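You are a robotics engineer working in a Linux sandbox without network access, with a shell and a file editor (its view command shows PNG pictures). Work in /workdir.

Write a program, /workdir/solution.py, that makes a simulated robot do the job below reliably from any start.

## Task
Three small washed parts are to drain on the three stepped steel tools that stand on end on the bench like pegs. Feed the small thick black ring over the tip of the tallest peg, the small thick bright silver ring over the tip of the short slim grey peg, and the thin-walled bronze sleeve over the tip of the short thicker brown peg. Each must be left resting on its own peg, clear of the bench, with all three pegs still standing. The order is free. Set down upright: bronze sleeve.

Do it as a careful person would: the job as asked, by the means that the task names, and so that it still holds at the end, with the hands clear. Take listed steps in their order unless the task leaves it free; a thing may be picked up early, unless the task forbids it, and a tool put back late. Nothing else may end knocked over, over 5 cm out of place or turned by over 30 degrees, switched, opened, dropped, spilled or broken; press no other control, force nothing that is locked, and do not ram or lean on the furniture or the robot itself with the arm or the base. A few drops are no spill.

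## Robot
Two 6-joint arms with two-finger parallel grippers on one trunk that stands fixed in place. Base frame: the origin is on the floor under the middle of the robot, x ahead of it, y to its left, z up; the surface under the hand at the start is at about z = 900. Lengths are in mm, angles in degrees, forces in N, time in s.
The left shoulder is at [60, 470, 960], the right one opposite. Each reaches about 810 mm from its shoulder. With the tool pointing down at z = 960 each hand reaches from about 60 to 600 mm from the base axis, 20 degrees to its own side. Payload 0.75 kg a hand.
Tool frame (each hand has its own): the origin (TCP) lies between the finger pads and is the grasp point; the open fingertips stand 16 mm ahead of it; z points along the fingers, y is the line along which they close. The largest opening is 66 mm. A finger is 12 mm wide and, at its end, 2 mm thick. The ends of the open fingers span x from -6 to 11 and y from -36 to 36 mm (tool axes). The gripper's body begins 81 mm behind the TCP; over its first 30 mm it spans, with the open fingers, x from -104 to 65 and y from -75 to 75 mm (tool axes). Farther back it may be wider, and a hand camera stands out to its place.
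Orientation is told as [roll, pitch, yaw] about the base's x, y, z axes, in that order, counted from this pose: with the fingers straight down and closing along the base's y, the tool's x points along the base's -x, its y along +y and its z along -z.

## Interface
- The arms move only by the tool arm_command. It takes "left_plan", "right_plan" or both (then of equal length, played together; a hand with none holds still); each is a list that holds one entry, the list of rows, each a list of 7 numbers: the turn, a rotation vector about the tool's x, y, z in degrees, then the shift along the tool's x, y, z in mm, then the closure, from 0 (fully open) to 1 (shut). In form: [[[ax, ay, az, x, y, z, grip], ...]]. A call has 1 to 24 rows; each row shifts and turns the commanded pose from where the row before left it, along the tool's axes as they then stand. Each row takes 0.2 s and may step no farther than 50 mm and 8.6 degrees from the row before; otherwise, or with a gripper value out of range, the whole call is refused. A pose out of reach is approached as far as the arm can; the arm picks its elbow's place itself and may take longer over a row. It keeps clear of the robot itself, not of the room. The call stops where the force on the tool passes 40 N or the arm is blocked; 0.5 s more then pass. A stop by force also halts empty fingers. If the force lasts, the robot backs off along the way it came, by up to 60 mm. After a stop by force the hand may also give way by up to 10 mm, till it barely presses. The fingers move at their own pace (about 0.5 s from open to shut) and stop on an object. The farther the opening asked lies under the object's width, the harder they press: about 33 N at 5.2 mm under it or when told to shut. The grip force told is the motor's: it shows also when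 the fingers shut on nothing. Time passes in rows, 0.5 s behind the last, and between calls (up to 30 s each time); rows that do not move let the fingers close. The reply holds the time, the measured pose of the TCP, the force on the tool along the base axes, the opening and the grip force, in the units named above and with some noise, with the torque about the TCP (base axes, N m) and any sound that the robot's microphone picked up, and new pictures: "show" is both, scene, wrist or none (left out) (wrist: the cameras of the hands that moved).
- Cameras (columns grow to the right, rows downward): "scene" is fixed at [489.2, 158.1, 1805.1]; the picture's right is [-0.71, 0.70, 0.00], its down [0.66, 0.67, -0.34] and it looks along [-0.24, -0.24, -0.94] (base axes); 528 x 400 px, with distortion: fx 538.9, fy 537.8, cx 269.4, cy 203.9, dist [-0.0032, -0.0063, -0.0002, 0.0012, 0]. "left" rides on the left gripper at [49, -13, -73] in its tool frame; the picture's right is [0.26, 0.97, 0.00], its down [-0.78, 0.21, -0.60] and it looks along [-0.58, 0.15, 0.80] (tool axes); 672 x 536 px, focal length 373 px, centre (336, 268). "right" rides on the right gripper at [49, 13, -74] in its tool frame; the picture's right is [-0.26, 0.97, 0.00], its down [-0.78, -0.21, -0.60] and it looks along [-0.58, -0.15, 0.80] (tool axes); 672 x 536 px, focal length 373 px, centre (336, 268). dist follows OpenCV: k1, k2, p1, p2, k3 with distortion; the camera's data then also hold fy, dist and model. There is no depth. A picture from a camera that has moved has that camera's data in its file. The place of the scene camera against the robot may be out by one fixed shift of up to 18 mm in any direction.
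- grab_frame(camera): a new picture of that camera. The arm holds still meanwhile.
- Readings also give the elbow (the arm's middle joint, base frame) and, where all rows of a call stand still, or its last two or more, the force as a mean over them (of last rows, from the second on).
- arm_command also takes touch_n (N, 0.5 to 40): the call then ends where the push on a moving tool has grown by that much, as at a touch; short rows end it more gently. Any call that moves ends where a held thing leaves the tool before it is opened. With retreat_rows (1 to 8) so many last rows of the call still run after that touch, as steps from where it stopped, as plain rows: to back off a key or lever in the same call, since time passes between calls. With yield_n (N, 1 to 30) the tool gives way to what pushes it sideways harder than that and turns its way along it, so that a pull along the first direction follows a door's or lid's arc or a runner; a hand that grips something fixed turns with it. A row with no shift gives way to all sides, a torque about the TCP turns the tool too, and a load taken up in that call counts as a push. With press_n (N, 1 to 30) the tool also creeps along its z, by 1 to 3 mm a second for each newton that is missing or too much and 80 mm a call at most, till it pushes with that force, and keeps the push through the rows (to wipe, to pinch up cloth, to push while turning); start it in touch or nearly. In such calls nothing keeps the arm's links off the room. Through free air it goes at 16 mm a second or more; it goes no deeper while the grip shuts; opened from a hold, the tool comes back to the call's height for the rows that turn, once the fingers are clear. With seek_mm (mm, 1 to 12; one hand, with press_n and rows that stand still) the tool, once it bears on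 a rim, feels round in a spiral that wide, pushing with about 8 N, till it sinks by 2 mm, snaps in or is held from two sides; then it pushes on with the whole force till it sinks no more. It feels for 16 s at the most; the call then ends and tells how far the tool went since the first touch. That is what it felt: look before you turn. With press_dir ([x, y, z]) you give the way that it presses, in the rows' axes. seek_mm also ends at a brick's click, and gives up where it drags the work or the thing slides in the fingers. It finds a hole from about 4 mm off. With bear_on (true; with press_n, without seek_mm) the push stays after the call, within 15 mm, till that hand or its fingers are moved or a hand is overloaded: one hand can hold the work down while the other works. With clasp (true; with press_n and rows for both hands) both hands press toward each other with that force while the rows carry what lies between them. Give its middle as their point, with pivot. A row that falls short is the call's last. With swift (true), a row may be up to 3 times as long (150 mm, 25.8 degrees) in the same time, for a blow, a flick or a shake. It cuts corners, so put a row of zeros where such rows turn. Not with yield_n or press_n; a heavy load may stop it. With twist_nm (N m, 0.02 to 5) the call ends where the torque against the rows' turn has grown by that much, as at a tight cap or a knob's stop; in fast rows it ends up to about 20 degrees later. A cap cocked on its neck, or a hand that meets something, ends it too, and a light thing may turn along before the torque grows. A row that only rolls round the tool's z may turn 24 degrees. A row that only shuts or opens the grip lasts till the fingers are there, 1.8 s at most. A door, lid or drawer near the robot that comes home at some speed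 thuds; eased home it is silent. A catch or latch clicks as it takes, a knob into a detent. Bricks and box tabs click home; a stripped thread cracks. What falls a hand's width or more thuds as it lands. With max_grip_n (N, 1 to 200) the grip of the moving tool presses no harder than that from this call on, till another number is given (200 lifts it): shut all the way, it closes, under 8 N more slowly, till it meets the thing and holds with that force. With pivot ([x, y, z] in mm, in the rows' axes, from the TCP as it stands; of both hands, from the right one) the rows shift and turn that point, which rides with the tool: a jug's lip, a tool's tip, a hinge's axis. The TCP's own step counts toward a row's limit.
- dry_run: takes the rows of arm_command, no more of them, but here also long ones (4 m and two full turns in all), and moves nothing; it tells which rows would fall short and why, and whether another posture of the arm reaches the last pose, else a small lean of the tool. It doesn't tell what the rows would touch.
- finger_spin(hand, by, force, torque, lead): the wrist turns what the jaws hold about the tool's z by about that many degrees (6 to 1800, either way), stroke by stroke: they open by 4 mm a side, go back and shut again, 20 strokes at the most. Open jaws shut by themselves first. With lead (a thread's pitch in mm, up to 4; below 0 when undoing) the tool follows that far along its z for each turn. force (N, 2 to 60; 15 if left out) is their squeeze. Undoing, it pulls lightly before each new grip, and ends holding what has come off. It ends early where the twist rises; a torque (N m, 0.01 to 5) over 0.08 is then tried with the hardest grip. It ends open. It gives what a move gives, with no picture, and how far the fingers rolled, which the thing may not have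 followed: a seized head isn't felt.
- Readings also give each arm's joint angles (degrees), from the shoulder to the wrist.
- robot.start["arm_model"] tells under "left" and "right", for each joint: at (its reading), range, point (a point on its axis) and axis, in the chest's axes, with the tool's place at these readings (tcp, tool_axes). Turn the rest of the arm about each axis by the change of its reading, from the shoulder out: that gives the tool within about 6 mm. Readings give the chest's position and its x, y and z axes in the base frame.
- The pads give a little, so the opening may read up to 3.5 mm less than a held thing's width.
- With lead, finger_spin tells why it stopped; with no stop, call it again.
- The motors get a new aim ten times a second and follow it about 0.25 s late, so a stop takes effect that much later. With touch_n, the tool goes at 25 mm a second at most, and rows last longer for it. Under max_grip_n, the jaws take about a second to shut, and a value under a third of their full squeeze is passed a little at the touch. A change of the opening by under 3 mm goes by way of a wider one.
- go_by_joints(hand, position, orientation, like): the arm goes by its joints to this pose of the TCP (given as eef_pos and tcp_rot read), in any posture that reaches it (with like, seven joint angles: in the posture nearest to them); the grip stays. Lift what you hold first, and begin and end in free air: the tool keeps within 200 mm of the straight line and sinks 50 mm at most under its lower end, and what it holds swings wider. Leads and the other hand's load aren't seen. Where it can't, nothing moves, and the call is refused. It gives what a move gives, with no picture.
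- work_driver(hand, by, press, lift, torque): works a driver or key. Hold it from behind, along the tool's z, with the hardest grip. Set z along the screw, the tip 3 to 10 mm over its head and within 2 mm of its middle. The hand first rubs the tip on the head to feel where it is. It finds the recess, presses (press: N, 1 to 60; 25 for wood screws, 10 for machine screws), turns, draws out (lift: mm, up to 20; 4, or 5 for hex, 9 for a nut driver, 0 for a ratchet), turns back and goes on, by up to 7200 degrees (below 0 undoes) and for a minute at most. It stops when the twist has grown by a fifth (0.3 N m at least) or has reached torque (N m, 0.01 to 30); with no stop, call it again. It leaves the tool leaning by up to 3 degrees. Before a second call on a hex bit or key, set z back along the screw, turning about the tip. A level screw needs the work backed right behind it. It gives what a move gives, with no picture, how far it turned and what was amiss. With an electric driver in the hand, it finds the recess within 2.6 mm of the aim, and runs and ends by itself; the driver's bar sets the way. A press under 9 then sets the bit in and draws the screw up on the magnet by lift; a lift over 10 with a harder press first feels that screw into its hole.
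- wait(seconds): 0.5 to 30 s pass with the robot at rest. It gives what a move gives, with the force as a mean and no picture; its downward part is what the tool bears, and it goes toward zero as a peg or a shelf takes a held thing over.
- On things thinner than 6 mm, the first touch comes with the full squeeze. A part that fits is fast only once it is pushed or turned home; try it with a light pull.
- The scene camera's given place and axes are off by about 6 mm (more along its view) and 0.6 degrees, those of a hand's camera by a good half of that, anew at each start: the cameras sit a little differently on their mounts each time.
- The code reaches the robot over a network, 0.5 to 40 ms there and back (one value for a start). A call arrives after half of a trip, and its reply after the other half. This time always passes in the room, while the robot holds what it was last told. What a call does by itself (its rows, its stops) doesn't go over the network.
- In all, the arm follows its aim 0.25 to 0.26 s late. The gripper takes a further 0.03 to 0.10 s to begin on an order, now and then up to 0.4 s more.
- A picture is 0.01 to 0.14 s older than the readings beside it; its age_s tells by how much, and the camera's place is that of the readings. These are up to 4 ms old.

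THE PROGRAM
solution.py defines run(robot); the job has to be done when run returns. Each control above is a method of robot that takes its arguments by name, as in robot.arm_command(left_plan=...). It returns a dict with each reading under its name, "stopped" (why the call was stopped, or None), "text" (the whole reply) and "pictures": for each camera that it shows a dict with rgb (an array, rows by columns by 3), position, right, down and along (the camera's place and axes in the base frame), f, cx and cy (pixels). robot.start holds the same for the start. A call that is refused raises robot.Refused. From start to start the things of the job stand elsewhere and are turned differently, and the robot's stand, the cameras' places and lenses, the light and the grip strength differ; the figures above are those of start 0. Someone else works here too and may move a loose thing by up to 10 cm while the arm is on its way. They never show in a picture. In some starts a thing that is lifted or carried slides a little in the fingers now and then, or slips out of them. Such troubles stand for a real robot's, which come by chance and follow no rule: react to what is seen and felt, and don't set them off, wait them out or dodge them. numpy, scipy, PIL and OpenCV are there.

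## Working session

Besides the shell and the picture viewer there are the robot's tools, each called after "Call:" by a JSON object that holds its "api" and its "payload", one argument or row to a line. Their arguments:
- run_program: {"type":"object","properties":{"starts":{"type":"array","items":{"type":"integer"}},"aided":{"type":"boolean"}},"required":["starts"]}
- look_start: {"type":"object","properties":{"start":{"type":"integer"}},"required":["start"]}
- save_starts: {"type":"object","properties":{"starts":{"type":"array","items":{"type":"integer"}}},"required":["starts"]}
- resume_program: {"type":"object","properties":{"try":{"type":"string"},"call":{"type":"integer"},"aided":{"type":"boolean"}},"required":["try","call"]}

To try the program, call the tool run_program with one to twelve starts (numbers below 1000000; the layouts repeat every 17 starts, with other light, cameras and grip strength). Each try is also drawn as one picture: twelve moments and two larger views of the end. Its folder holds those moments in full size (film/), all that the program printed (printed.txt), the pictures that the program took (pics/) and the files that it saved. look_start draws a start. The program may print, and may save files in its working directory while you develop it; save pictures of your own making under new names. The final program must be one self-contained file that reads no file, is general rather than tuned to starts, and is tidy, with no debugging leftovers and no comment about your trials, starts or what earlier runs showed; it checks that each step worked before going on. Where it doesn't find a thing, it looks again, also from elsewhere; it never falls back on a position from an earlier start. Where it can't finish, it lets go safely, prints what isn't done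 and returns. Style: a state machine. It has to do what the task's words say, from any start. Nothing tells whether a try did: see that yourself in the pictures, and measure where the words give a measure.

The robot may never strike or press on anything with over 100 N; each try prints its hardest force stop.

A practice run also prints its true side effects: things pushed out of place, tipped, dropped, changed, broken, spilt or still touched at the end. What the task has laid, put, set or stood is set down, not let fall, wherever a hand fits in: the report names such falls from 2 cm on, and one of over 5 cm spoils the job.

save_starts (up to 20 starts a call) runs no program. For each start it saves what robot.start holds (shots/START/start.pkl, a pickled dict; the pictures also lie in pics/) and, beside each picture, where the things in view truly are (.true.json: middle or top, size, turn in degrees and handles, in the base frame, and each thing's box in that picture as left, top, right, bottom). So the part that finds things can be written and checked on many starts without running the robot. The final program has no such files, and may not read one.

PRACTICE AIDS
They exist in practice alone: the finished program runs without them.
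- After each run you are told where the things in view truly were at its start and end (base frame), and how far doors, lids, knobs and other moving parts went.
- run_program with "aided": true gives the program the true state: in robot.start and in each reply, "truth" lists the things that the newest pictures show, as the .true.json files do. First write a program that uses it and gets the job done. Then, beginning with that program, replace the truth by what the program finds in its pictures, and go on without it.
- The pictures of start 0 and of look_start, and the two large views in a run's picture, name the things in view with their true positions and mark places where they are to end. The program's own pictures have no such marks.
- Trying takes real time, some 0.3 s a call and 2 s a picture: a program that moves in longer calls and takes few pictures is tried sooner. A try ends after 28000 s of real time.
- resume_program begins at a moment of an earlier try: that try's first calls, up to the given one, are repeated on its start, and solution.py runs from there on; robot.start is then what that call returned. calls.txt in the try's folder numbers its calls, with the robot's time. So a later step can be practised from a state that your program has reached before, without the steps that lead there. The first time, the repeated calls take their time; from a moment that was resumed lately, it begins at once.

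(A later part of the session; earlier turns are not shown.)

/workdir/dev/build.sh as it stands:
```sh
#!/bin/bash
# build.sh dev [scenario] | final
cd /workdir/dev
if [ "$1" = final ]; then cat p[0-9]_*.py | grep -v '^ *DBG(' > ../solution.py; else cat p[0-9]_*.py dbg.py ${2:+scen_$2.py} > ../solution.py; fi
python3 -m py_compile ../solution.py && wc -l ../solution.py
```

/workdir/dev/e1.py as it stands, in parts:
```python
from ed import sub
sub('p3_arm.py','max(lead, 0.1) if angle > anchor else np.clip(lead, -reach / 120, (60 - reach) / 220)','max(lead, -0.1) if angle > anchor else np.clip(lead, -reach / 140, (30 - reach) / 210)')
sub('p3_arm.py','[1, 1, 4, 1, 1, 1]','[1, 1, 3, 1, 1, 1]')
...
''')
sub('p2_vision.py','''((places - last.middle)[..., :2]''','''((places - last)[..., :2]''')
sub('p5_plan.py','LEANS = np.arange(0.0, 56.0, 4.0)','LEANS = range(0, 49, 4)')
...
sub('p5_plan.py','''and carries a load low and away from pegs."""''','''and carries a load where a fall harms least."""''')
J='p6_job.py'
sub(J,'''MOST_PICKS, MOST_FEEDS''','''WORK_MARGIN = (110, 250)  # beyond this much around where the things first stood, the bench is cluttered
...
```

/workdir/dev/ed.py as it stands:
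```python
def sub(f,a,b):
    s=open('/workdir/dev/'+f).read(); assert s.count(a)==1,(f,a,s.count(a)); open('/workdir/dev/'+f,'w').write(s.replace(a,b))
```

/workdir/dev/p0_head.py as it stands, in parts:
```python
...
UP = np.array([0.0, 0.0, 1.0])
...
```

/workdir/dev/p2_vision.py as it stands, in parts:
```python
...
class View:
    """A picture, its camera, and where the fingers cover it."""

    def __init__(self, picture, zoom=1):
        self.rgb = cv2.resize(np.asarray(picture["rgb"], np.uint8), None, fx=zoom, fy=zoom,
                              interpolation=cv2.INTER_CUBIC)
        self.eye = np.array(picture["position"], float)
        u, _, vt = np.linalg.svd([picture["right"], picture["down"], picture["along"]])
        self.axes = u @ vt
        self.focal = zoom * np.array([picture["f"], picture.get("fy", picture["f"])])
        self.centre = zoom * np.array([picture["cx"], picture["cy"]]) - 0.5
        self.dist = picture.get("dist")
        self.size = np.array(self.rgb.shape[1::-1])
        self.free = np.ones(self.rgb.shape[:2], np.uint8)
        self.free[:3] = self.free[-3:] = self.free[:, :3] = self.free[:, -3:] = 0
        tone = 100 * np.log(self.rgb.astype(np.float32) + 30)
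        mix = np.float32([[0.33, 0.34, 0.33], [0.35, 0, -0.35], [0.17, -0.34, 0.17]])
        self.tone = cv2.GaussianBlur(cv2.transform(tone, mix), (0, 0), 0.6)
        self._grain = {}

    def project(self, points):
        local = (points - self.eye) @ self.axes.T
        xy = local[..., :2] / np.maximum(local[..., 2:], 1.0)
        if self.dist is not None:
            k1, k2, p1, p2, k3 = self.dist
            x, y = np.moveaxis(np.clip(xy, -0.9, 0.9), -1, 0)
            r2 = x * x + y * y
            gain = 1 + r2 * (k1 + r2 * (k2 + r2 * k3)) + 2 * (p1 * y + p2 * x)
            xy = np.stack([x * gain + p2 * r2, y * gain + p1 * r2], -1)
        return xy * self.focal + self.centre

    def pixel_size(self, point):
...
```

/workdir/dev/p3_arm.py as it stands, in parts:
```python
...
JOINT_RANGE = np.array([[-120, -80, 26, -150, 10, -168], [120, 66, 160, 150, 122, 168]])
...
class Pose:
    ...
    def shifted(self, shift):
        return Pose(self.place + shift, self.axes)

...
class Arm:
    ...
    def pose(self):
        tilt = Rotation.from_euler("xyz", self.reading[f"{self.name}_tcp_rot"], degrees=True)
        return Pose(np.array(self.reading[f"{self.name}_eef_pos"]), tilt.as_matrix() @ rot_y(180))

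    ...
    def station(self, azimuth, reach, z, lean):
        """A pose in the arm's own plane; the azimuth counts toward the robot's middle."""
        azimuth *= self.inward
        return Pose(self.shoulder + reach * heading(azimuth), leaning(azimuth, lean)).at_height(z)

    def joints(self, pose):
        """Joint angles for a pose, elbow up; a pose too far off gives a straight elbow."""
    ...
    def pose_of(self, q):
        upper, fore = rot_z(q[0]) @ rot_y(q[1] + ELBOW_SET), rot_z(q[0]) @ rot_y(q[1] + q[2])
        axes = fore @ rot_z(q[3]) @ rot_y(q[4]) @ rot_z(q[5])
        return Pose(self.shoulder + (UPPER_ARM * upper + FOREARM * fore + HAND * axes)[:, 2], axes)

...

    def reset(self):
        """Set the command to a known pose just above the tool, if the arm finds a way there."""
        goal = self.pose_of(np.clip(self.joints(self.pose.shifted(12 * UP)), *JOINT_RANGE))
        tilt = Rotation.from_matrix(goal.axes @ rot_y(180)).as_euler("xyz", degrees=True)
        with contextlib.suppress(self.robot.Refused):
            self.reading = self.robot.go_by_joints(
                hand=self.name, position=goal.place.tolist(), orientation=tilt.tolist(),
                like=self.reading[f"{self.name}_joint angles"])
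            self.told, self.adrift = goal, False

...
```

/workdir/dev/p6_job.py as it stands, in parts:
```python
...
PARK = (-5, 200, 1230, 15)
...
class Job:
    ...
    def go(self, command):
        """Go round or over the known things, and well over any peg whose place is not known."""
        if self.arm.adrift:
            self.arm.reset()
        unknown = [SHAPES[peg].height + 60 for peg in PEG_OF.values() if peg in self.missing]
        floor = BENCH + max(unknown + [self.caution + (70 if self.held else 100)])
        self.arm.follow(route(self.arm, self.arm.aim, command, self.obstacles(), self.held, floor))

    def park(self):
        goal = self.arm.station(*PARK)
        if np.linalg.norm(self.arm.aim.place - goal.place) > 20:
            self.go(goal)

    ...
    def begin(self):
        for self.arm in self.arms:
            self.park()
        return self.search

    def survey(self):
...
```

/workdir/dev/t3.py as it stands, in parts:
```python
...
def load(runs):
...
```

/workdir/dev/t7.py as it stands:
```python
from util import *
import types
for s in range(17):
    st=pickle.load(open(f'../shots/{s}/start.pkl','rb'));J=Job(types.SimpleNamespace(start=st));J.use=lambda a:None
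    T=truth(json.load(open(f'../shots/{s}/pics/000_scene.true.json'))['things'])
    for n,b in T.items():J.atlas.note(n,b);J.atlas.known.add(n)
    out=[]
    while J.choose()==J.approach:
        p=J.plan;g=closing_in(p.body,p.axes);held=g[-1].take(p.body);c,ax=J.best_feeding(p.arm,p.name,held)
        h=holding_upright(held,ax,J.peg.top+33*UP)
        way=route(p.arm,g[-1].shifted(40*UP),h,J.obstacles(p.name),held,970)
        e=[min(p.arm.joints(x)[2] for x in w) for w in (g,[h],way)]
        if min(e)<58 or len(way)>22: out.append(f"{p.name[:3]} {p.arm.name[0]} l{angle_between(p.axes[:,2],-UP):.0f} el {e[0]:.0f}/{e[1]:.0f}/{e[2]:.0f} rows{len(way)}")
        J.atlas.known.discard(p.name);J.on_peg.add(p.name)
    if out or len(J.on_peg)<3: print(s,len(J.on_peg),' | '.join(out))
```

```bash
cd /workdir/dev && python3 - <<'P'
from ed import sub
sub('p3_arm.py','''    def reset(self):
        """Set the command to a known pose just above the tool, if the arm finds a way there."""
        goal = self.pose_of(np.clip(self.joints(self.pose.shifted(12 * UP)), *JOINT_RANGE))
''','''    def reset(self, goal):
        """Set the command to a known pose, if the arm finds a way there by its joints."""
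''')
sub('p6_job.py','''            self.arm.reset()
''','''            self.arm.reset(self.arm.pose.shifted(12 * UP))
''')
sub('p6_job.py','''        for self.arm in self.arms:
            self.park()
''','''        for self.arm in self.arms:
            self.arm.reset(self.arm.station(*PARK))
            self.park()
''')
# tidy: View without zoom / distortion
sub('p2_vision.py','''    """A picture, its camera, and where the fingers cover it."""

    def __init__(self, picture, zoom=1):
        self.rgb = cv2.resize(np.asarray(picture["rgb"], np.uint8), None, fx=zoom, fy=zoom,
                              interpolation=cv2.INTER_CUBIC)
''','''    """A picture, its camera, and where the fingers cover it."""

    def __init__(self, picture):
        self.rgb = np.asarray(picture["rgb"], np.uint8)
''')
sub('p2_vision.py','''        self.focal = zoom * np.array([picture["f"], picture.get("fy", picture["f"])])
        self.centre = zoom * np.array([picture["cx"], picture["cy"]]) - 0.5
        self.dist = picture.get("dist")
''','''        self.focal = np.array([picture["f"], picture.get("fy", picture["f"])])
        self.centre = np.array([picture["cx"], picture["cy"]]) - 0.5
        self.dist = picture.get("dist")
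''')
P
python3 - <<'P'
import pickle,glob
c=0
for f in sorted(glob.glob('/workdir/shots/*/start.pkl')):
    s=pickle.load(open(f,'rb'))
    print(f.split('/')[-2],[(n,round(p['f']),p.get('fy'),p.get('dist'),p['cx'],p['cy'],p['rgb'].shape) for n,p in s['pictures'].items() if n!='scene'])
P
```

```text
0 [('right', 373, None, None, 336.0, 268.0, (536, 672, 3)), ('left', 373, None, None, 336.0, 268.0, (536, 672, 3))]
1 [('right', 373, None, None, 336.0, 268.0, (536, 672, 3)), ('left', 373, None, None, 336.0, 268.0, (536, 672, 3))]
10 [('right', 373, None, None, 336.0, 268.0, (536, 672, 3)), ('left', 373, None, None, 336.0, 268.0, (536, 672, 3))]
11 [('right', 373, None, None, 336.0, 268.0, (536, 672, 3)), ('left', 373, None, None, 336.0, 268.0, (536, 672, 3))]
12 [('right', 373, None, None, 336.0, 268.0, (536, 672, 3)), ('left', 373, None, None, 336.0, 268.0, (536, 672, 3))]
13 [('right', 373, None, None, 336.0, 268.0, (536, 672, 3)), ('left', 373, None, None, 336.0, 268.0, (536, 672, 3))]
14 [('right', 373, None, None, 336.0, 268.0, (536, 672, 3)), ('left', 373, None, None, 336.0, 268.0, (536, 672, 3))]
15 [('right', 373, None, None, 336.0, 268.0, (536, 672, 3)), ('left', 373, None, None, 336.0, 268.0, (536, 672, 3))]
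16 [('right', 373, None, None, 336.0, 268.0, (536, 672, 3)), ('left', 373, None, None, 336.0, 268.0, (536, 672, 3))]
2 [('right', 373, None, None, 336.0, 268.0, (536, 672, 3)), ('left', 373, None, None, 336.0, 268.0, (536, 672, 3))]
3 [('right', 373, None, None, 336.0, 268.0, (536, 672, 3)), ('left', 373, None, None, 336.0, 268.0, (536, 672, 3))]
4 [('right', 373, None, None, 336.0, 268.0, (536, 672, 3)), ('left', 373, None, None, 336.0, 268.0, (536, 672, 3))]
5 [('right', 373, None, None, 336.0, 268.0, (536, 672, 3)), ('left', 373, None, None, 336.0, 268.0, (536, 672, 3))]
6 [('right', 373, None, None, 336.0, 268.0, (536, 672, 3)), ('left', 373, None, None, 336.0, 268.0, (536, 672, 3))]
7 [('right', 373, None, None, 336.0, 268.0, (536, 672, 3)), ('left', 373, None, None, 336.0, 268.0, (536, 672, 3))]
8 [('right', 373, None, None, 336.0, 268.0, (536, 672, 3)), ('left', 373, None, None, 336.0, 268.0, (536, 672, 3))]
9 [('right', 373, None, None, 336.0, 268.0, (536, 672, 3)), ('left', 373, None, None, 336.0, 268.0, (536, 672, 3))]
```

```bash
cd /workdir/dev && grep -l "View(" *.py | tr '\n' ' '; grep -n "View(" util.py t9.py t14.py t7.py scen_*.py; python3 - <<'P'
from ed import sub
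sub('p2_vision.py','''        self.dist = picture.get("dist")
''','')
sub('p2_vision.py','''        xy = local[..., :2] / np.maximum(local[..., 2:], 1.0)
        if self.dist is not None:
            k1, k2, p1, p2, k3 = self.dist
            x, y = np.moveaxis(np.clip(xy, -0.9, 0.9), -1, 0)
            r2 = x * x + y * y
            gain = 1 + r2 * (k1 + r2 * (k2 + r2 * k3)) + 2 * (p1 * y + p2 * x)
            xy = np.stack([x * gain + p2 * r2, y * gain + p1 * r2], -1)
        return xy * self.focal + self.centre
''','''        return local[..., :2] / np.maximum(local[..., 2:], 1.0) * self.focal + self.centre
''')
P
./build.sh dev; cat scen_lay.py; cat scen_moved.py
```

```text
p2_vision.py p6_job.py t16.py t18.py t6.py util.py util.py:10:    v=View(o['pictures'][h]);R=rpy(o[h+'_tcp_rot']);p=np.array(o[h+'_eef_pos'])
1470 ../solution.py

_laid=set();_carry=Job.carry
def carry(s):
    if s.plan.name in _laid: return _carry(s)
    _laid.add(s.plan.name)
    rng=np.random.default_rng(int(abs(s.plan.body.foot[1])));pts=cloud(s.obstacles())
    h=tipped(s.held,68 if s.plan.name in SHADE else 55);lean=np.degrees(np.arctan2(-h.axis[0],-h.axis[2]))
    for _ in range(300):
        spot=np.r_[s.plan.body.foot[:2]+rng.uniform([0,-30],[40,30]),BENCH+14]
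        p=holding_upright(h,leaning(rng.uniform(0,360),lean),spot)
        if awkwardness(s.arm,[p,p.shifted(40*UP)],pts)<3:
            DBG('LAY',s.plan.name,spot,lean)
            s.travel(p.shifted(35*UP));s.steer(p.shifted(4*UP));s.arm.let_go();s.arm.move(s.arm.aim.shifted(50*UP))
            return s.recover
    return _carry(s)
Job.carry=carry;_CAP=1500

_done=set();_carry=Job.carry
def carry(s):
    if s.plan.name not in _done:
        _done.add(s.plan.name);rng=np.random.default_rng(int(abs(s.plan.body.foot[1])));peg=PEG_OF[s.plan.name]
        for _ in range(50*(len(_done)==2)):
            d=heading(rng.uniform(0,360))*rng.uniform(25,100)
            s.atlas.mean[s.atlas.slots[peg]]+=d[:2]
            if s.best_feeding(s.arm,s.plan.name,s.held)[0]<5 and all(level_distance(s.peg.foot,b.foot)>60 for b in s.bodies(peg)): DBG('SHIFT',peg,d);break
            s.atlas.mean[s.atlas.slots[peg]]-=d[:2]
    return _carry(s)
Job.carry=carry;_CAP=1500
```

Call:
{"api": "run_program", "payload": {
  "starts": [34,35,36,37,38,39,40,41,42],
  "aided": true
}}

```text
start 34: the program ran to its end; ended at 244 s after 174 calls; force stops 0; side effects: none; picture: runs/016_start34/film.png
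truly, at the start (base frame, mm): dark spacer middle [350.0, 167.0, 913.0], turned -74.0 degrees; stepped mandrel middle [353.0, 68.0, 980.0], turned -156.0 degrees; steel spacer middle [321.0, -27.0, 914.0], turned 150.0 degrees; puller collet middle [421.0, -11.0, 945.0], turned -61.0 degrees; bronze bush middle [274.0, -121.0, 922.0], turned 27.0 degrees; bush driver middle [438.0, -183.0, 946.0], turned 37.0 degrees; red shop rag middle [346.0, 521.0, 901.0], its own corners [[248.0, 610.0, 901.0], [257.0, 428.0, 901.0], [442.0, 440.0, 902.0], [430.0, 622.0, 901.0]], 92% lying open; inspection cover middle [350.0, 310.0, 904.0], turned -90.0 degrees; gauge needle middle [602.0, 417.0, 1063.0], turned to -0.0 degrees (shut 0.0, open 270.0); oil seal middle [530.0, 530.0, 926.0], slid to 0.0 (shut 0.0, open 8.0); seal carrier middle [530.0, 530.0, 912.0], turned -90.0 degrees; pliers handle middle [491.0, -213.0, 906.0], turned to -0.0 degrees (shut 0.0, open 14.0); gauge lifter middle [630.0, 391.0, 1011.0], slid to -0.0 (shut 0.0, open 20.0); circlip pliers middle [521.0, -231.0, 905.0], turned -90.0 degrees; wire brush middle [330.0, 820.0, 920.0], turned -90.0 degrees; press ram middle [680.0, 630.0, 1148.0], slid to 0.0 (shut 0.0, open 85.0)
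truly, at the end (base frame, mm): dark spacer middle [353.0, 68.0, 1023.0], turned -66.0 degrees; stepped mandrel middle [353.0, 68.0, 980.0], turned -156.0 degrees; steel spacer middle [421.0, -11.0, 975.0], turned 141.0 degrees; puller collet middle [421.0, -11.0, 945.0], turned -61.0 degrees; bronze bush middle [437.0, -184.0, 994.0], turned 12.0 degrees; bush driver middle [438.0, -183.0, 946.0], turned 37.0 degrees; red shop rag middle [346.0, 521.0, 901.0], its own corners [[248.0, 610.0, 901.0], [257.0, 428.0, 901.0], [442.0, 440.0, 902.0], [430.0, 622.0, 901.0]], 92% lying open; inspection cover middle [350.0, 310.0, 904.0], turned -90.0 degrees; bolted input shaft middle [634.0, -585.0, 1112.0], turned to 0.0 degrees (shut 0.0, open 360.0); oil seal middle [530.0, 530.0, 926.0], slid to 0.0 (shut 0.0, open 8.0); seal carrier middle [530.0, 530.0, 912.0], turned -90.0 degrees; wire brush middle [330.0, 820.0, 920.0], turned -90.0 degrees
truly, parts that move: gauge needle turns from 0 (shut) to 270 (open) degrees: -0 at the start, -0 to -0 on the way, -0 at the end; oil seal slides from 0 (shut) to 8 (open) mm: 0 at the start, 0 to 0 on the way, 0 at the end; pliers handle turns from 0 (shut) to 14 (open) degrees: -0 at the start, -0 to -0 on the way, -0 at the end; gauge lifter slides from 0 (shut) to 20 (open) mm: -0 at the start, -0 to -0 on the way, -0 at the end; press ram slides from 0 (shut) to 85 (open) mm: 0 at the start, 0 to 0 on the way, 0 at the end; bolted input shaft turns from 0 (shut) to 360 (open) degrees: 0 at the start, 0 to 0 on the way, 0 at the end; hosed input shaft turns from 0 (shut) to 360 (open) degrees: -0 at the start, -0 to -0 on the way, -0 at the end
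real 283 cpu 21

start 35: the program ran to its end; ended at 289 s after 211 calls; force stops 0; side effects: none; picture: runs/016_start35/film.png
truly, at the start (base frame, mm): dark spacer middle [341.0, 176.0, 913.0], turned 133.0 degrees; stepped mandrel middle [497.0, 7.0, 980.0], turned 176.0 degrees; steel spacer middle [302.0, 7.0, 914.0], turned -119.0 degrees; puller collet middle [396.0, 1.0, 945.0], turned -2.0 degrees; bronze bush middle [369.0, -175.0, 922.0], turned 170.0 degrees; bush driver middle [429.0, -103.0, 946.0], turned 123.0 degrees; red shop rag middle [396.0, 521.0, 901.0], its own corners [[298.0, 610.0, 901.0], [307.0, 428.0, 901.0], [492.0, 440.0, 902.0], [480.0, 622.0, 901.0]], 92% lying open; inspection cover middle [400.0, 310.0, 904.0], turned -90.0 degrees; gauge needle middle [652.0, 417.0, 1063.0], turned to -0.0 degrees (shut 0.0, open 270.0); oil seal middle [580.0, 530.0, 926.0], slid to 0.0 (shut 0.0, open 8.0); seal carrier middle [580.0, 530.0, 912.0], turned -90.0 degrees; pliers handle middle [541.0, -213.0, 906.0], turned to -0.0 degrees (shut 0.0, open 14.0); wire brush middle [380.0, 820.0, 920.0], turned -90.0 degrees; circlip pliers middle [571.0, -231.0, 905.0], turned -90.0 degrees; gauge lifter middle [680.0, 391.0, 1011.0], slid to -0.0 (shut 0.0, open 20.0)
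truly, at the end (base frame, mm): dark spacer middle [497.0, 7.0, 1023.0], turned -159.0 degrees; stepped mandrel middle [497.0, 7.0, 980.0], turned 176.0 degrees; steel spacer middle [397.0, 2.0, 975.0], turned -115.0 degrees; puller collet middle [396.0, 1.0, 945.0], turned -2.0 degrees; bronze bush middle [430.0, -103.0, 994.0], turned 162.0 degrees; bush driver middle [429.0, -103.0, 946.0], turned 123.0 degrees; red shop rag middle [396.0, 521.0, 901.0], its own corners [[298.0, 610.0, 901.0], [307.0, 428.0, 901.0], [492.0, 440.0, 902.0], [480.0, 622.0, 901.0]], 92% lying open; inspection cover middle [400.0, 310.0, 904.0], turned -90.0 degrees; bolted input shaft middle [684.0, -585.0, 1112.0], turned to 0.0 degrees (shut 0.0, open 360.0)
truly, parts that move: gauge needle turns from 0 (shut) to 270 (open) degrees: -0 at the start, -0 to -0 on the way, -0 at the end; oil seal slides from 0 (shut) to 8 (open) mm: 0 at the start, 0 to 0 on the way, 0 at the end; pliers handle turns from 0 (shut) to 14 (open) degrees: -0 at the start, -0 to -0 on the way, -0 at the end; gauge lifter slides from 0 (shut) to 20 (open) mm: -0 at the start, -0 to -0 on the way, -0 at the end; bolted input shaft turns from 0 (shut) to 360 (open) degrees: 0 at the start, 0 to 0 on the way, 0 at the end; hosed input shaft turns from 0 (shut) to 360 (open) degrees: -0 at the start, -0 to -0 on the way, -0 at the end
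Interrupted in 'lift': the fingers have lost their load
real 332 cpu 26

start 36: the program ran to its end; ended at 235 s after 170 calls; force stops 0; side effects: spacer tipped; picture: runs/016_start36/film.png
truly, at the start (base frame, mm): dark spacer middle [286.0, -120.0, 913.0], turned -62.0 degrees; stepped mandrel middle [353.0, -11.0, 980.0], turned -43.0 degrees; steel spacer middle [451.0, -246.0, 914.0], turned -87.0 degrees; puller collet middle [415.0, -160.0, 945.0], turned 35.0 degrees; bronze bush middle [283.0, -364.0, 922.0], turned 169.0 degrees; bush driver middle [367.0, -465.0, 946.0], turned -73.0 degrees; red shop rag middle [346.0, 471.0, 901.0], its own corners [[247.0, 560.0, 901.0], [257.0, 378.0, 901.0], [442.0, 390.0, 902.0], [430.0, 572.0, 901.0]], 92% lying open; gauge needle middle [602.0, 367.0, 1063.0], turned to -0.0 degrees (shut 0.0, open 270.0); oil seal middle [530.0, 480.0, 926.0], slid to 0.0 (shut 0.0, open 8.0); inspection cover middle [350.0, 260.0, 904.0], turned -90.0 degrees; seal carrier middle [530.0, 480.0, 912.0], turned -90.0 degrees; pliers handle middle [491.0, -263.0, 906.0], turned to -0.0 degrees (shut 0.0, open 14.0); wire brush middle [330.0, 770.0, 920.0], turned -90.0 degrees; circlip pliers middle [521.0, -281.0, 905.0], turned -90.0 degrees; gauge lifter middle [630.0, 341.0, 1011.0], slid to -0.0 (shut 0.0, open 20.0); press ram middle [680.0, 580.0, 1148.0], slid to 0.0 (shut 0.0, open 85.0)
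truly, at the end (base frame, mm): dark spacer middle [352.0, -12.0, 1023.0], turned -98.0 degrees; stepped mandrel middle [353.0, -11.0, 980.0], turned -43.0 degrees; steel spacer middle [415.0, -160.0, 975.0], turned -67.0 degrees; puller collet middle [415.0, -160.0, 945.0], turned 35.0 degrees; bronze bush middle [366.0, -465.0, 994.0], turned -62.0 degrees; bush driver middle [367.0, -465.0, 946.0], turned -73.0 degrees; inspection cover middle [350.0, 260.0, 904.0], turned -90.0 degrees; bolted input shaft middle [634.0, -635.0, 1112.0], turned to 0.0 degrees (shut 0.0, open 360.0)
truly, parts that move: gauge needle turns from 0 (shut) to 270 (open) degrees: -0 at the start, -0 to -0 on the way, -0 at the end; oil seal slides from 0 (shut) to 8 (open) mm: 0 at the start, 0 to 0 on the way, 0 at the end; pliers handle turns from 0 (shut) to 14 (open) degrees: -0 at the start, -0 to -0 on the way, -0 at the end; gauge lifter slides from 0 (shut) to 20 (open) mm: -0 at the start, -0 to -0 on the way, -0 at the end; press ram slides from 0 (shut) to 85 (open) mm: 0 at the start, 0 to 0 on the way, 0 at the end; bolted input shaft turns from 0 (shut) to 360 (open) degrees: 0 at the start, 0 to 0 on the way, 0 at the end; hosed input shaft turns from 0 (shut) to 360 (open) degrees: -0 at the start, -0 to -0 on the way, -0 at the end
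Interrupted in 'carry': stopped in row 11 (right hand): the held thing left the tool; the commanded pose is now the measured one
real 273 cpu 18

start 37: the program ran to its end; ended at 198 s after 156 calls; force stops 0; side effects: none; picture: runs/016_start37/film.png
truly, at the start (base frame, mm): dark spacer middle [368.0, 96.0, 913.0], turned -139.0 degrees; stepped mandrel middle [263.0, -12.0, 980.0], turned -84.0 degrees; steel spacer middle [448.0, -152.0, 914.0], turned -48.0 degrees; puller collet middle [428.0, -69.0, 945.0], turned -149.0 degrees; bronze bush middle [346.0, -358.0, 922.0], turned 26.0 degrees; bush driver middle [427.0, -256.0, 946.0], turned 141.0 degrees; red shop rag middle [346.0, 521.0, 901.0], its own corners [[248.0, 610.0, 901.0], [257.0, 428.0, 901.0], [442.0, 440.0, 902.0], [430.0, 622.0, 901.0]], 92% lying open; inspection cover middle [350.0, 310.0, 904.0], turned -90.0 degrees; gauge needle middle [602.0, 417.0, 1063.0], turned to -0.0 degrees (shut 0.0, open 270.0); pliers handle middle [491.0, -213.0, 906.0], turned to -0.0 degrees (shut 0.0, open 14.0); oil seal middle [530.0, 530.0, 926.0], slid to 0.0 (shut 0.0, open 8.0); circlip pliers middle [521.0, -231.0, 905.0], turned -90.0 degrees; seal carrier middle [530.0, 530.0, 912.0], turned -90.0 degrees; gauge lifter middle [630.0, 391.0, 1011.0], slid to -0.0 (shut 0.0, open 20.0); neutral switch middle [589.0, -297.0, 910.0], turned -135.0 degrees; breather middle [592.0, -317.0, 907.0], turned 37.0 degrees
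truly, at the end (base frame, mm): dark spacer middle [263.0, -12.0, 1023.0], turned -157.0 degrees; stepped mandrel middle [263.0, -12.0, 980.0], turned -84.0 degrees; steel spacer middle [429.0, -70.0, 975.0], turned -110.0 degrees; puller collet middle [428.0, -69.0, 945.0], turned -149.0 degrees; bronze bush middle [427.0, -256.0, 994.0], turned 114.0 degrees; bush driver middle [427.0, -256.0, 946.0], turned 141.0 degrees; red shop rag middle [346.0, 521.0, 901.0], its own corners [[248.0, 610.0, 901.0], [257.0, 428.0, 901.0], [442.0, 440.0, 902.0], [430.0, 622.0, 901.0]], 92% lying open; inspection cover middle [350.0, 310.0, 904.0], turned -90.0 degrees; bolted input shaft middle [634.0, -585.0, 1112.0], turned to 0.0 degrees (shut 0.0, open 360.0); oil seal middle [530.0, 530.0, 926.0], slid to 0.0 (shut 0.0, open 8.0); seal carrier middle [530.0, 530.0, 912.0], turned -90.0 degrees; gauge lifter middle [630.0, 391.0, 1011.0], slid to -0.0 (shut 0.0, open 20.0)
truly, parts that move: gauge needle turns from 0 (shut) to 270 (open) degrees: -0 at the start, -0 to -0 on the way, -0 at the end; pliers handle turns from 0 (shut) to 14 (open) degrees: -0 at the start, -0 to -0 on the way, -0 at the end; oil seal slides from 0 (shut) to 8 (open) mm: 0 at the start, 0 to 0 on the way, 0 at the end; gauge lifter slides from 0 (shut) to 20 (open) mm: -0 at the start, -0 to -0 on the way, -0 at the end; press ram slides from 0 (shut) to 85 (open) mm: 0 at the start, 0 to 0 on the way, 0 at the end; bolted input shaft turns from 0 (shut) to 360 (open) degrees: 0 at the start, 0 to 0 on the way, 0 at the end
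real 230 cpu 13

start 38: the program ran to its end; ended at 211 s after 156 calls; force stops 0; side effects: none; picture: runs/016_start38/film.png
truly, at the start (base frame, mm): dark spacer middle [350.0, 114.0, 913.0], turned -45.0 degrees; stepped mandrel middle [451.0, 40.0, 980.0], turned 106.0 degrees; steel spacer middle [332.0, -42.0, 914.0], turned -90.0 degrees; puller collet middle [444.0, -270.0, 945.0], turned 45.0 degrees; bronze bush middle [311.0, -235.0, 922.0], turned 160.0 degrees; bush driver middle [413.0, -371.0, 946.0], turned 74.0 degrees; red shop rag middle [346.0, 521.0, 901.0], its own corners [[248.0, 610.0, 901.0], [257.0, 428.0, 901.0], [442.0, 440.0, 902.0], [430.0, 622.0, 901.0]], 92% lying open; inspection cover middle [350.0, 310.0, 904.0], turned -90.0 degrees; gauge needle middle [602.0, 417.0, 1063.0], turned to -0.0 degrees (shut 0.0, open 270.0); pliers handle middle [491.0, -213.0, 906.0], turned to -0.0 degrees (shut 0.0, open 14.0); oil seal middle [530.0, 530.0, 926.0], slid to 0.0 (shut 0.0, open 8.0); seal carrier middle [530.0, 530.0, 912.0], turned -90.0 degrees; circlip pliers middle [521.0, -231.0, 905.0], turned -90.0 degrees; gauge lifter middle [630.0, 391.0, 1011.0], slid to -0.0 (shut 0.0, open 20.0); neutral switch middle [589.0, -297.0, 910.0], turned -135.0 degrees; breather middle [592.0, -317.0, 907.0], turned 37.0 degrees
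truly, at the end (base frame, mm): dark spacer middle [451.0, 41.0, 1023.0], turned -26.0 degrees; stepped mandrel middle [451.0, 40.0, 980.0], turned 106.0 degrees; steel spacer middle [443.0, -269.0, 975.0], turned -128.0 degrees; puller collet middle [444.0, -270.0, 945.0], turned 45.0 degrees; bronze bush middle [412.0, -371.0, 994.0], turned -167.0 degrees; bush driver middle [413.0, -371.0, 946.0], turned 74.0 degrees; red shop rag middle [346.0, 521.0, 901.0], its own corners [[248.0, 610.0, 901.0], [257.0, 428.0, 901.0], [442.0, 440.0, 902.0], [430.0, 622.0, 901.0]], 92% lying open; inspection cover middle [350.0, 310.0, 904.0], turned -90.0 degrees; bolted input shaft middle [634.0, -585.0, 1112.0], turned to 0.0 degrees (shut 0.0, open 360.0); oil seal middle [530.0, 530.0, 926.0], slid to 0.0 (shut 0.0, open 8.0); seal carrier middle [530.0, 530.0, 912.0], turned -90.0 degrees; wire brush middle [330.0, 820.0, 920.0], turned -90.0 degrees
truly, parts that move: gauge needle turns from 0 (shut) to 270 (open) degrees: -0 at the start, -0 to -0 on the way, -0 at the end; pliers handle turns from 0 (shut) to 14 (open) degrees: -0 at the start, -0 to -0 on the way, -0 at the end; oil seal slides from 0 (shut) to 8 (open) mm: 0 at the start, 0 to 0 on the way, 0 at the end; gauge lifter slides from 0 (shut) to 20 (open) mm: -0 at the start, -0 to -0 on the way, -0 at the end; bolted input shaft turns from 0 (shut) to 360 (open) degrees: 0 at the start, 0 to 0 on the way, 0 at the end; press ram slides from 0 (shut) to 85 (open) mm: 0 at the start, 0 to 0 on the way, 0 at the end; hosed input shaft turns from 0 (shut) to 360 (open) degrees: -0 at the start, -0 to -0 on the way, -0 at the end
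real 248 cpu 18

start 39: the program ran to its end; ended at 431 s after 258 calls; force stops 0; side effects: mandrel tipped; mandrel was pushed out of place; picture: runs/016_start39/film.png
truly, at the start (base frame, mm): dark spacer middle [426.0, 121.0, 913.0], turned 156.0 degrees; stepped mandrel middle [417.0, -76.0, 980.0], turned -169.0 degrees; steel spacer middle [269.0, -106.0, 914.0], turned -11.0 degrees; puller collet middle [301.0, -287.0, 945.0], turned 166.0 degrees; bronze bush middle [390.0, -300.0, 922.0], turned -133.0 degrees; bush driver middle [426.0, -380.0, 946.0], turned 5.0 degrees; red shop rag middle [346.0, 521.0, 901.0], its own corners [[247.0, 610.0, 901.0], [257.0, 428.0, 901.0], [442.0, 440.0, 902.0], [430.0, 622.0, 901.0]], 92% lying open; inspection cover middle [350.0, 310.0, 904.0], turned -90.0 degrees; gauge needle middle [602.0, 417.0, 1063.0], turned to -0.0 degrees (shut 0.0, open 270.0); oil seal middle [530.0, 530.0, 926.0], slid to 0.0 (shut 0.0, open 8.0); seal carrier middle [530.0, 530.0, 912.0], turned -90.0 degrees; gauge lifter middle [630.0, 391.0, 1011.0], slid to -0.0 (shut 0.0, open 20.0); pliers handle middle [491.0, -212.0, 906.0], turned to -0.0 degrees (shut 0.0, open 14.0); circlip pliers middle [521.0, -231.0, 905.0], turned -90.0 degrees; wire brush middle [330.0, 820.0, 920.0], turned -90.0 degrees; press ram middle [680.0, 630.0, 1148.0], slid to 0.0 (shut 0.0, open 85.0)
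truly, at the end (base frame, mm): dark spacer middle [390.0, 95.0, 913.0], turned 171.0 degrees; stepped mandrel middle [403.0, -78.0, 917.0], turned 7.0 degrees; steel spacer middle [301.0, -287.0, 975.0], turned -81.0 degrees; puller collet middle [301.0, -287.0, 945.0], turned 166.0 degrees; bronze bush middle [426.0, -380.0, 994.0], turned 104.0 degrees; bush driver middle [426.0, -380.0, 946.0], turned 5.0 degrees; inspection cover middle [350.0, 310.0, 904.0], turned -90.0 degrees; bolted input shaft middle [635.0, -584.0, 1112.0], turned to 0.0 degrees (shut 0.0, open 360.0)
truly, parts that move: gauge needle turns from 0 (shut) to 270 (open) degrees: -0 at the start, -0 to -0 on the way, -0 at the end; oil seal slides from 0 (shut) to 8 (open) mm: 0 at the start, 0 to 0 on the way, 0 at the end; gauge lifter slides from 0 (shut) to 20 (open) mm: -0 at the start, -0 to -0 on the way, -0 at the end; pliers handle turns from 0 (shut) to 14 (open) degrees: -0 at the start, -0 to -0 on the way, -0 at the end; press ram slides from 0 (shut) to 85 (open) mm: 0 at the start, 0 to 0 on the way, 0 at the end; bolted input shaft turns from 0 (shut) to 360 (open) degrees: 0 at the start, 0 to 0 on the way, 0 at the end; hosed input shaft turns from 0 (shut) to 360 (open) degrees: -0 at the start, -0 to -0 on the way, -0 at the end
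Not done: the black ring is not on the tall peg.
Not done: the tall peg is not seen standing.
real 471 cpu 73

start 40: the program ran to its end; ended at 184 s after 135 calls; force stops 0; side effects: none; picture: runs/016_start40/film.png
truly, at the start (base frame, mm): dark spacer middle [329.0, 136.0, 913.0], turned -28.0 degrees; stepped mandrel middle [520.0, 29.0, 980.0], turned -173.0 degrees; steel spacer middle [334.0, 55.0, 914.0], turned 27.0 degrees; puller collet middle [495.0, -66.0, 945.0], turned 75.0 degrees; bronze bush middle [319.0, -72.0, 922.0], turned -168.0 degrees; bush driver middle [487.0, -155.0, 946.0], turned 80.0 degrees; inspection cover middle [400.0, 260.0, 904.0], turned -90.0 degrees; pliers handle middle [541.0, -263.0, 906.0], turned to -0.0 degrees (shut 0.0, open 14.0); soak pan middle [615.0, 185.0, 925.0], turned -90.0 degrees; circlip pliers middle [571.0, -281.0, 905.0], turned -90.0 degrees
truly, at the end (base frame, mm): dark spacer middle [520.0, 29.0, 1023.0], turned 31.0 degrees; stepped mandrel middle [520.0, 29.0, 980.0], turned -173.0 degrees; steel spacer middle [494.0, -66.0, 975.0], turned -23.0 degrees; puller collet middle [495.0, -66.0, 945.0], turned 75.0 degrees; bronze bush middle [486.0, -155.0, 994.0], turned 176.0 degrees; bush driver middle [487.0, -155.0, 946.0], turned 80.0 degrees; red shop rag middle [396.0, 471.0, 901.0], its own corners [[297.0, 560.0, 901.0], [307.0, 378.0, 901.0], [492.0, 390.0, 902.0], [480.0, 572.0, 901.0]], 92% lying open; inspection cover middle [400.0, 260.0, 904.0], turned -90.0 degrees; oil seal middle [580.0, 480.0, 926.0], slid to 0.0 (shut 0.0, open 8.0)
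truly, parts that move: pliers handle turns from 0 (shut) to 14 (open) degrees: -0 at the start, -0 to -0 on the way, -0 at the end; oil seal slides from 0 (shut) to 8 (open) mm: 0 at the start, 0 to 0 on the way, 0 at the end; gauge needle turns from 0 (shut) to 270 (open) degrees: -0 at the start, -0 to -0 on the way, -0 at the end; gauge lifter slides from 0 (shut) to 20 (open) mm: -0 at the start, -0 to -0 on the way, -0 at the end; hosed input shaft turns from 0 (shut) to 360 (open) degrees: -0 at the start, -0 to -0 on the way, -0 at the end
real 212 cpu 15

start 41: the program ran to its end; ended at 256 s after 188 calls; force stops 0; side effects: none; picture: runs/016_start41/film.png
truly, at the start (base frame, mm): dark spacer middle [265.0, 252.0, 913.0], turned -105.0 degrees; stepped mandrel middle [397.0, 239.0, 980.0], turned -91.0 degrees; steel spacer middle [411.0, 23.0, 914.0], turned -82.0 degrees; puller collet middle [407.0, 97.0, 945.0], turned 106.0 degrees; bronze bush middle [370.0, -253.0, 922.0], turned 70.0 degrees; bush driver middle [298.0, -209.0, 946.0], turned 71.0 degrees; bolted input shaft middle [635.0, -484.0, 1112.0], turned to 0.0 degrees (shut 0.0, open 360.0); inspection cover middle [350.0, 410.0, 904.0], turned -90.0 degrees; pliers handle middle [491.0, -112.0, 906.0], turned to -0.0 degrees (shut 0.0, open 14.0); soak pan middle [565.0, 335.0, 925.0], turned -90.0 degrees
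truly, at the end (base frame, mm): dark spacer middle [398.0, 239.0, 1023.0], turned -15.0 degrees; stepped mandrel middle [397.0, 239.0, 980.0], turned -91.0 degrees; steel spacer middle [406.0, 97.0, 975.0], turned -99.0 degrees; puller collet middle [407.0, 97.0, 945.0], turned 106.0 degrees; bronze bush middle [298.0, -208.0, 994.0], turned 34.0 degrees; bush driver middle [298.0, -209.0, 946.0], turned 71.0 degrees; inspection cover middle [350.0, 410.0, 904.0], turned -90.0 degrees; red shop rag middle [346.0, 621.0, 901.0], its own corners [[247.0, 710.0, 901.0], [257.0, 528.0, 901.0], [442.0, 540.0, 902.0], [430.0, 722.0, 901.0]], 92% lying open; bolted input shaft middle [635.0, -484.0, 1112.0], turned to 0.0 degrees (shut 0.0, open 360.0)
truly, parts that move: bolted input shaft turns from 0 (shut) to 360 (open) degrees: 0 at the start, 0 to 0 on the way, 0 at the end; pliers handle turns from 0 (shut) to 14 (open) degrees: -0 at the start, -0 to -0 on the way, -0 at the end; gauge needle turns from 0 (shut) to 270 (open) degrees: -0 at the start, -0 to -0 on the way, -0 at the end; oil seal slides from 0 (shut) to 8 (open) mm: 0 at the start, 0 to 0 on the way, 0 at the end; gauge lifter slides from 0 (shut) to 20 (open) mm: -0 at the start, -0 to -0 on the way, -0 at the end; hosed input shaft turns from 0 (shut) to 360 (open) degrees: -0 at the start, -0 to -0 on the way, -0 at the end
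real 298 cpu 19

start 42: the program ran to its end; ended at 219 s after 153 calls; force stops 0; side effects: none; picture: runs/016_start42/film.png
truly, at the start (base frame, mm): dark spacer middle [433.0, 202.0, 913.0], turned -144.0 degrees; stepped mandrel middle [309.0, 40.0, 980.0], turned 148.0 degrees; steel spacer middle [389.0, -175.0, 914.0], turned -90.0 degrees; puller collet middle [460.0, -57.0, 945.0], turned 20.0 degrees; bronze bush middle [452.0, -160.0, 922.0], turned -23.0 degrees; bush driver middle [360.0, -247.0, 946.0], turned -153.0 degrees; red shop rag middle [396.0, 571.0, 901.0], its own corners [[297.0, 660.0, 901.0], [307.0, 478.0, 901.0], [492.0, 490.0, 902.0], [480.0, 672.0, 901.0]], 92% lying open; inspection cover middle [400.0, 360.0, 904.0], turned -90.0 degrees; pliers handle middle [541.0, -162.0, 906.0], turned to -0.0 degrees (shut 0.0, open 14.0); gauge needle middle [652.0, 467.0, 1063.0], turned to -0.0 degrees (shut 0.0, open 270.0); circlip pliers middle [571.0, -181.0, 905.0], turned -90.0 degrees; oil seal middle [580.0, 580.0, 926.0], slid to 0.0 (shut 0.0, open 8.0); seal carrier middle [580.0, 580.0, 912.0], turned -90.0 degrees; gauge lifter middle [680.0, 441.0, 1011.0], slid to -0.0 (shut 0.0, open 20.0); neutral switch middle [639.0, -246.0, 910.0], turned -135.0 degrees; breather middle [642.0, -267.0, 907.0], turned 37.0 degrees
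truly, at the end (base frame, mm): dark spacer middle [309.0, 42.0, 1023.0], turned -170.0 degrees; stepped mandrel middle [309.0, 40.0, 980.0], turned 148.0 degrees; steel spacer middle [460.0, -57.0, 975.0], turned 20.0 degrees; puller collet middle [460.0, -57.0, 945.0], turned 20.0 degrees; bronze bush middle [359.0, -247.0, 994.0], turned 10.0 degrees; bush driver middle [360.0, -247.0, 946.0], turned -153.0 degrees; red shop rag middle [396.0, 571.0, 901.0], its own corners [[297.0, 660.0, 901.0], [307.0, 478.0, 901.0], [492.0, 490.0, 902.0], [480.0, 672.0, 901.0]], 92% lying open; inspection cover middle [400.0, 360.0, 904.0], turned -90.0 degrees; bolted input shaft middle [685.0, -534.0, 1112.0], turned to 0.0 degrees (shut 0.0, open 360.0)
truly, parts that move: pliers handle turns from 0 (shut) to 14 (open) degrees: -0 at the start, -0 to -0 on the way, -0 at the end; gauge needle turns from 0 (shut) to 270 (open) degrees: -0 at the start, -0 to -0 on the way, -0 at the end; oil seal slides from 0 (shut) to 8 (open) mm: 0 at the start, 0 to 0 on the way, 0 at the end; gauge lifter slides from 0 (shut) to 20 (open) mm: -0 at the start, -0 to -0 on the way, -0 at the end; bolted input shaft turns from 0 (shut) to 360 (open) degrees: 0 at the start, 0 to 0 on the way, 0 at the end; hosed input shaft turns from 0 (shut) to 360 (open) degrees: -0 at the start, -0 to -0 on the way, -0 at the end
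real 249 cpu 20
```

```bash
cd /workdir/dev && ./rep.sh 016
```

```text
== 016_start34
MISS(silver 0.55 540 0.23)@11 adopt(brown 0.68 432,-182 )@11 MISS(black 0.57 505 0.24)@15 adopt(grey 0.67 417,-16 )@15 adopt(tall 0.65 351,67 )@15 
  15 black ring left 0.1 28 True MISS(black 1.0 151 0.12)@20 survey@20 adopt(black 0.87 370,213 )@22 
  26 bronze sleeve right 0.2 24 True arr(27,7) back_off@52 arr(27,2) [entry 1.6 on 1.6 end -20.6 pegtilt 0 held 0.7] 
  77 silver ring right 0.3 32 True arr(21,4) [entry 0.5 on 1.6 end -30.6 pegtilt 1 held 0.76] 
  118 black ring left 1.3 28 True arr(35,4) [entry 0.3 on 1.5 end -49.8 pegtilt 0 held 0.77] survey@166
== 016_start35

  13 bronze sleeve right 0.0 28 True arr(27,4) [entry 0.7 on 1.2 end -20.7 pegtilt 0 held 0.76] 
  50 silver ring left 0.1 32 True arr(22,3) [entry 0.6 on 1.0 end -28.5 pegtilt 0 held 0.72] 
  90 black ring left 4.7 48 True arr(29,6) set_down@110 lower@116 [entry -1.0 on 0.0 end 14.4 pegtilt 0 held 0.57] 
  132 black ring left 5.7 48 True recover@145 survey@146 adopt(black 0.9 334,194 )@148 
  150 black ring left 6.8 48 True arr(19,4) back_off@176 arr(28,1) [entry 0.4 on 1.6 end -50.6 pegtilt 0 held 0.6] survey@205
== 016_start36

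  15 silver ring right 0.1 28 True REPLY(row 11 held thing left) recover@29 survey@30 adopt(silver 0.92 396,-246 )@33 
  39 black ring right 0.8 32 True arr(35,6) [entry 0.2 on 0.9 end -48.7 pegtilt 0 held 0.78] 
  85 silver ring right 1.2 24 True arr(28,5) [entry 0.3 on 0.4 end -28.5 pegtilt 0 held 0.76] 
  124 bronze sleeve right 3.9 28 True arr(33,5) [entry 0.6 on 1.3 end -19.9 pegtilt 0 held 0.68] survey@163
== 016_start37

  13 black ring left 0.1 32 True arr(32,5) [entry 0.1 on 0.9 end -50.4 pegtilt 0 held 0.76] 
  60 bronze sleeve right 1.8 28 True arr(24,7) MISS(brown 0.33 155 0.49)@84 back_off@84 arr(26,2) [entry 0.5 on 0.5 end -21.3 pegtilt 0 held 0.73] 
  110 silver ring right 7.6 20 True arr(30,13) [entry 0.6 on 0.9 end -28.7 pegtilt 0 held 0.82] survey@151
== 016_start38

  15 silver ring right 0.0 28 True MISS(silver 1.0 118 0.1)@21 survey@21 adopt(silver 0.92 346,-95 )@23 
  27 silver ring right 1.0 28 True arr(24,2) [entry 0.8 on 1.3 end -30.8 pegtilt 0 held 0.77] 
  64 bronze sleeve right 1.2 24 True arr(27,8) [entry 0.5 on 1.5 end -21.0 pegtilt 0 held 0.76] 
  101 black ring left 1.5 40 True arr(32,5) [entry 0.4 on 0.7 end -48.9 pegtilt 0 held 0.81] survey@150
== 016_start39
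MISS(black 0.53 495 0.5)@15 adopt(tall 0.67 415,-77 )@15 
  15 silver ring right 1.2 24 True arr(35,7) [entry 0.4 on 1.0 end -28.7 pegtilt 0 held 0.78] 
  55 black ring right 4.4 48 True arr(22,5) MISS(tall 0.11 146 0.47)@81 back_off@81 arr(25,2) MISS(tall 0.41 129 0.41)@98 MISS(tall 0.63 138 0.58)@100 back_off@100 MISS(tall 0.13 206 0.18)@102 set_down@102 lower@105 [entry 1.6 on 30.1 end -52.4 pegtilt 6 held 0.34] 
  125 black ring right 2.2 36 True MISS(tall 0.2 179 0.24)@140 arr(27,1) MISS(tall 0.2 173 0.15)@142 set_down@142 lower@147 survey@156 adopt(tall 0.68 342,-111 L)@163 
  165 tall peg right -4.9 28 False set_down@180 lower@184 MISS(tall 0.68 152 0.34)@194 survey@194 MISS(tall 1.0 288 0.19)@196 adopt(tall 0.74 406,-76 L)@196 
  201 bronze sleeve right 5.8 4 True MISS(bronze 1.0 152 0.11)@206 survey@206 adopt(bronze 0.96 341,-323 )@208 
  213 bronze sleeve right 6.9 8 True arr(28,7) [entry 0.6 on 0.6 end -21.6 pegtilt 0 held 0.59] survey@250
== 016_start40

  8 bronze sleeve right 0.0 28 True arr(24,4) [entry 1.0 on 1.4 end -20.3 pegtilt 0 held 0.63] 
  46 black ring left 5.1 48 True arr(28,16) [entry 0.5 on 1.3 end -50.7 pegtilt 0 held 0.68] 
  92 silver ring right 6.8 44 True arr(30,8) [entry 0.8 on 5.1 end -30.4 pegtilt 1 held 0.67] survey@132
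== 016_start41

  11 bronze sleeve right 1.3 24 True 
  13 black ring left 1.9 28 True MISS(black 1.0 117 0.14)@20 survey@20 adopt(black 0.86 312,316 )@22 
  25 bronze sleeve right 2.3 24 True arr(36,8) [entry 0.3 on 0.9 end -19.9 pegtilt 0 held 0.72] 
  64 black ring left 3.0 28 True arr(32,10) back_off@90 arr(29,1) [entry 0.4 on 1.3 end -49.5 pegtilt 0 held 0.75] 
  125 silver ring right 3.9 48 True arr(25,9) back_off@156 arr(31,1) [entry 2.7 on 2.7 end -30.5 pegtilt 1 held 0.65] survey@180
== 016_start42

  11 black ring left 0.0 28 True MISS(black 1.0 115 0.11)@18 survey@18 adopt(black 0.88 429,114 )@22 
  22 bronze sleeve right 0.2 28 True arr(27,4) [entry 0.4 on 1.7 end -20.0 pegtilt 0 held 0.75] 
  57 black ring left 1.0 28 True arr(24,3) [entry 0.4 on 0.7 end -49.7 pegtilt 0 held 0.82] 
  102 silver ring right 5.8 32 True arr(44,8) [entry 0.3 on 1.6 end -29.2 pegtilt 0 held 0.83] survey@146
```

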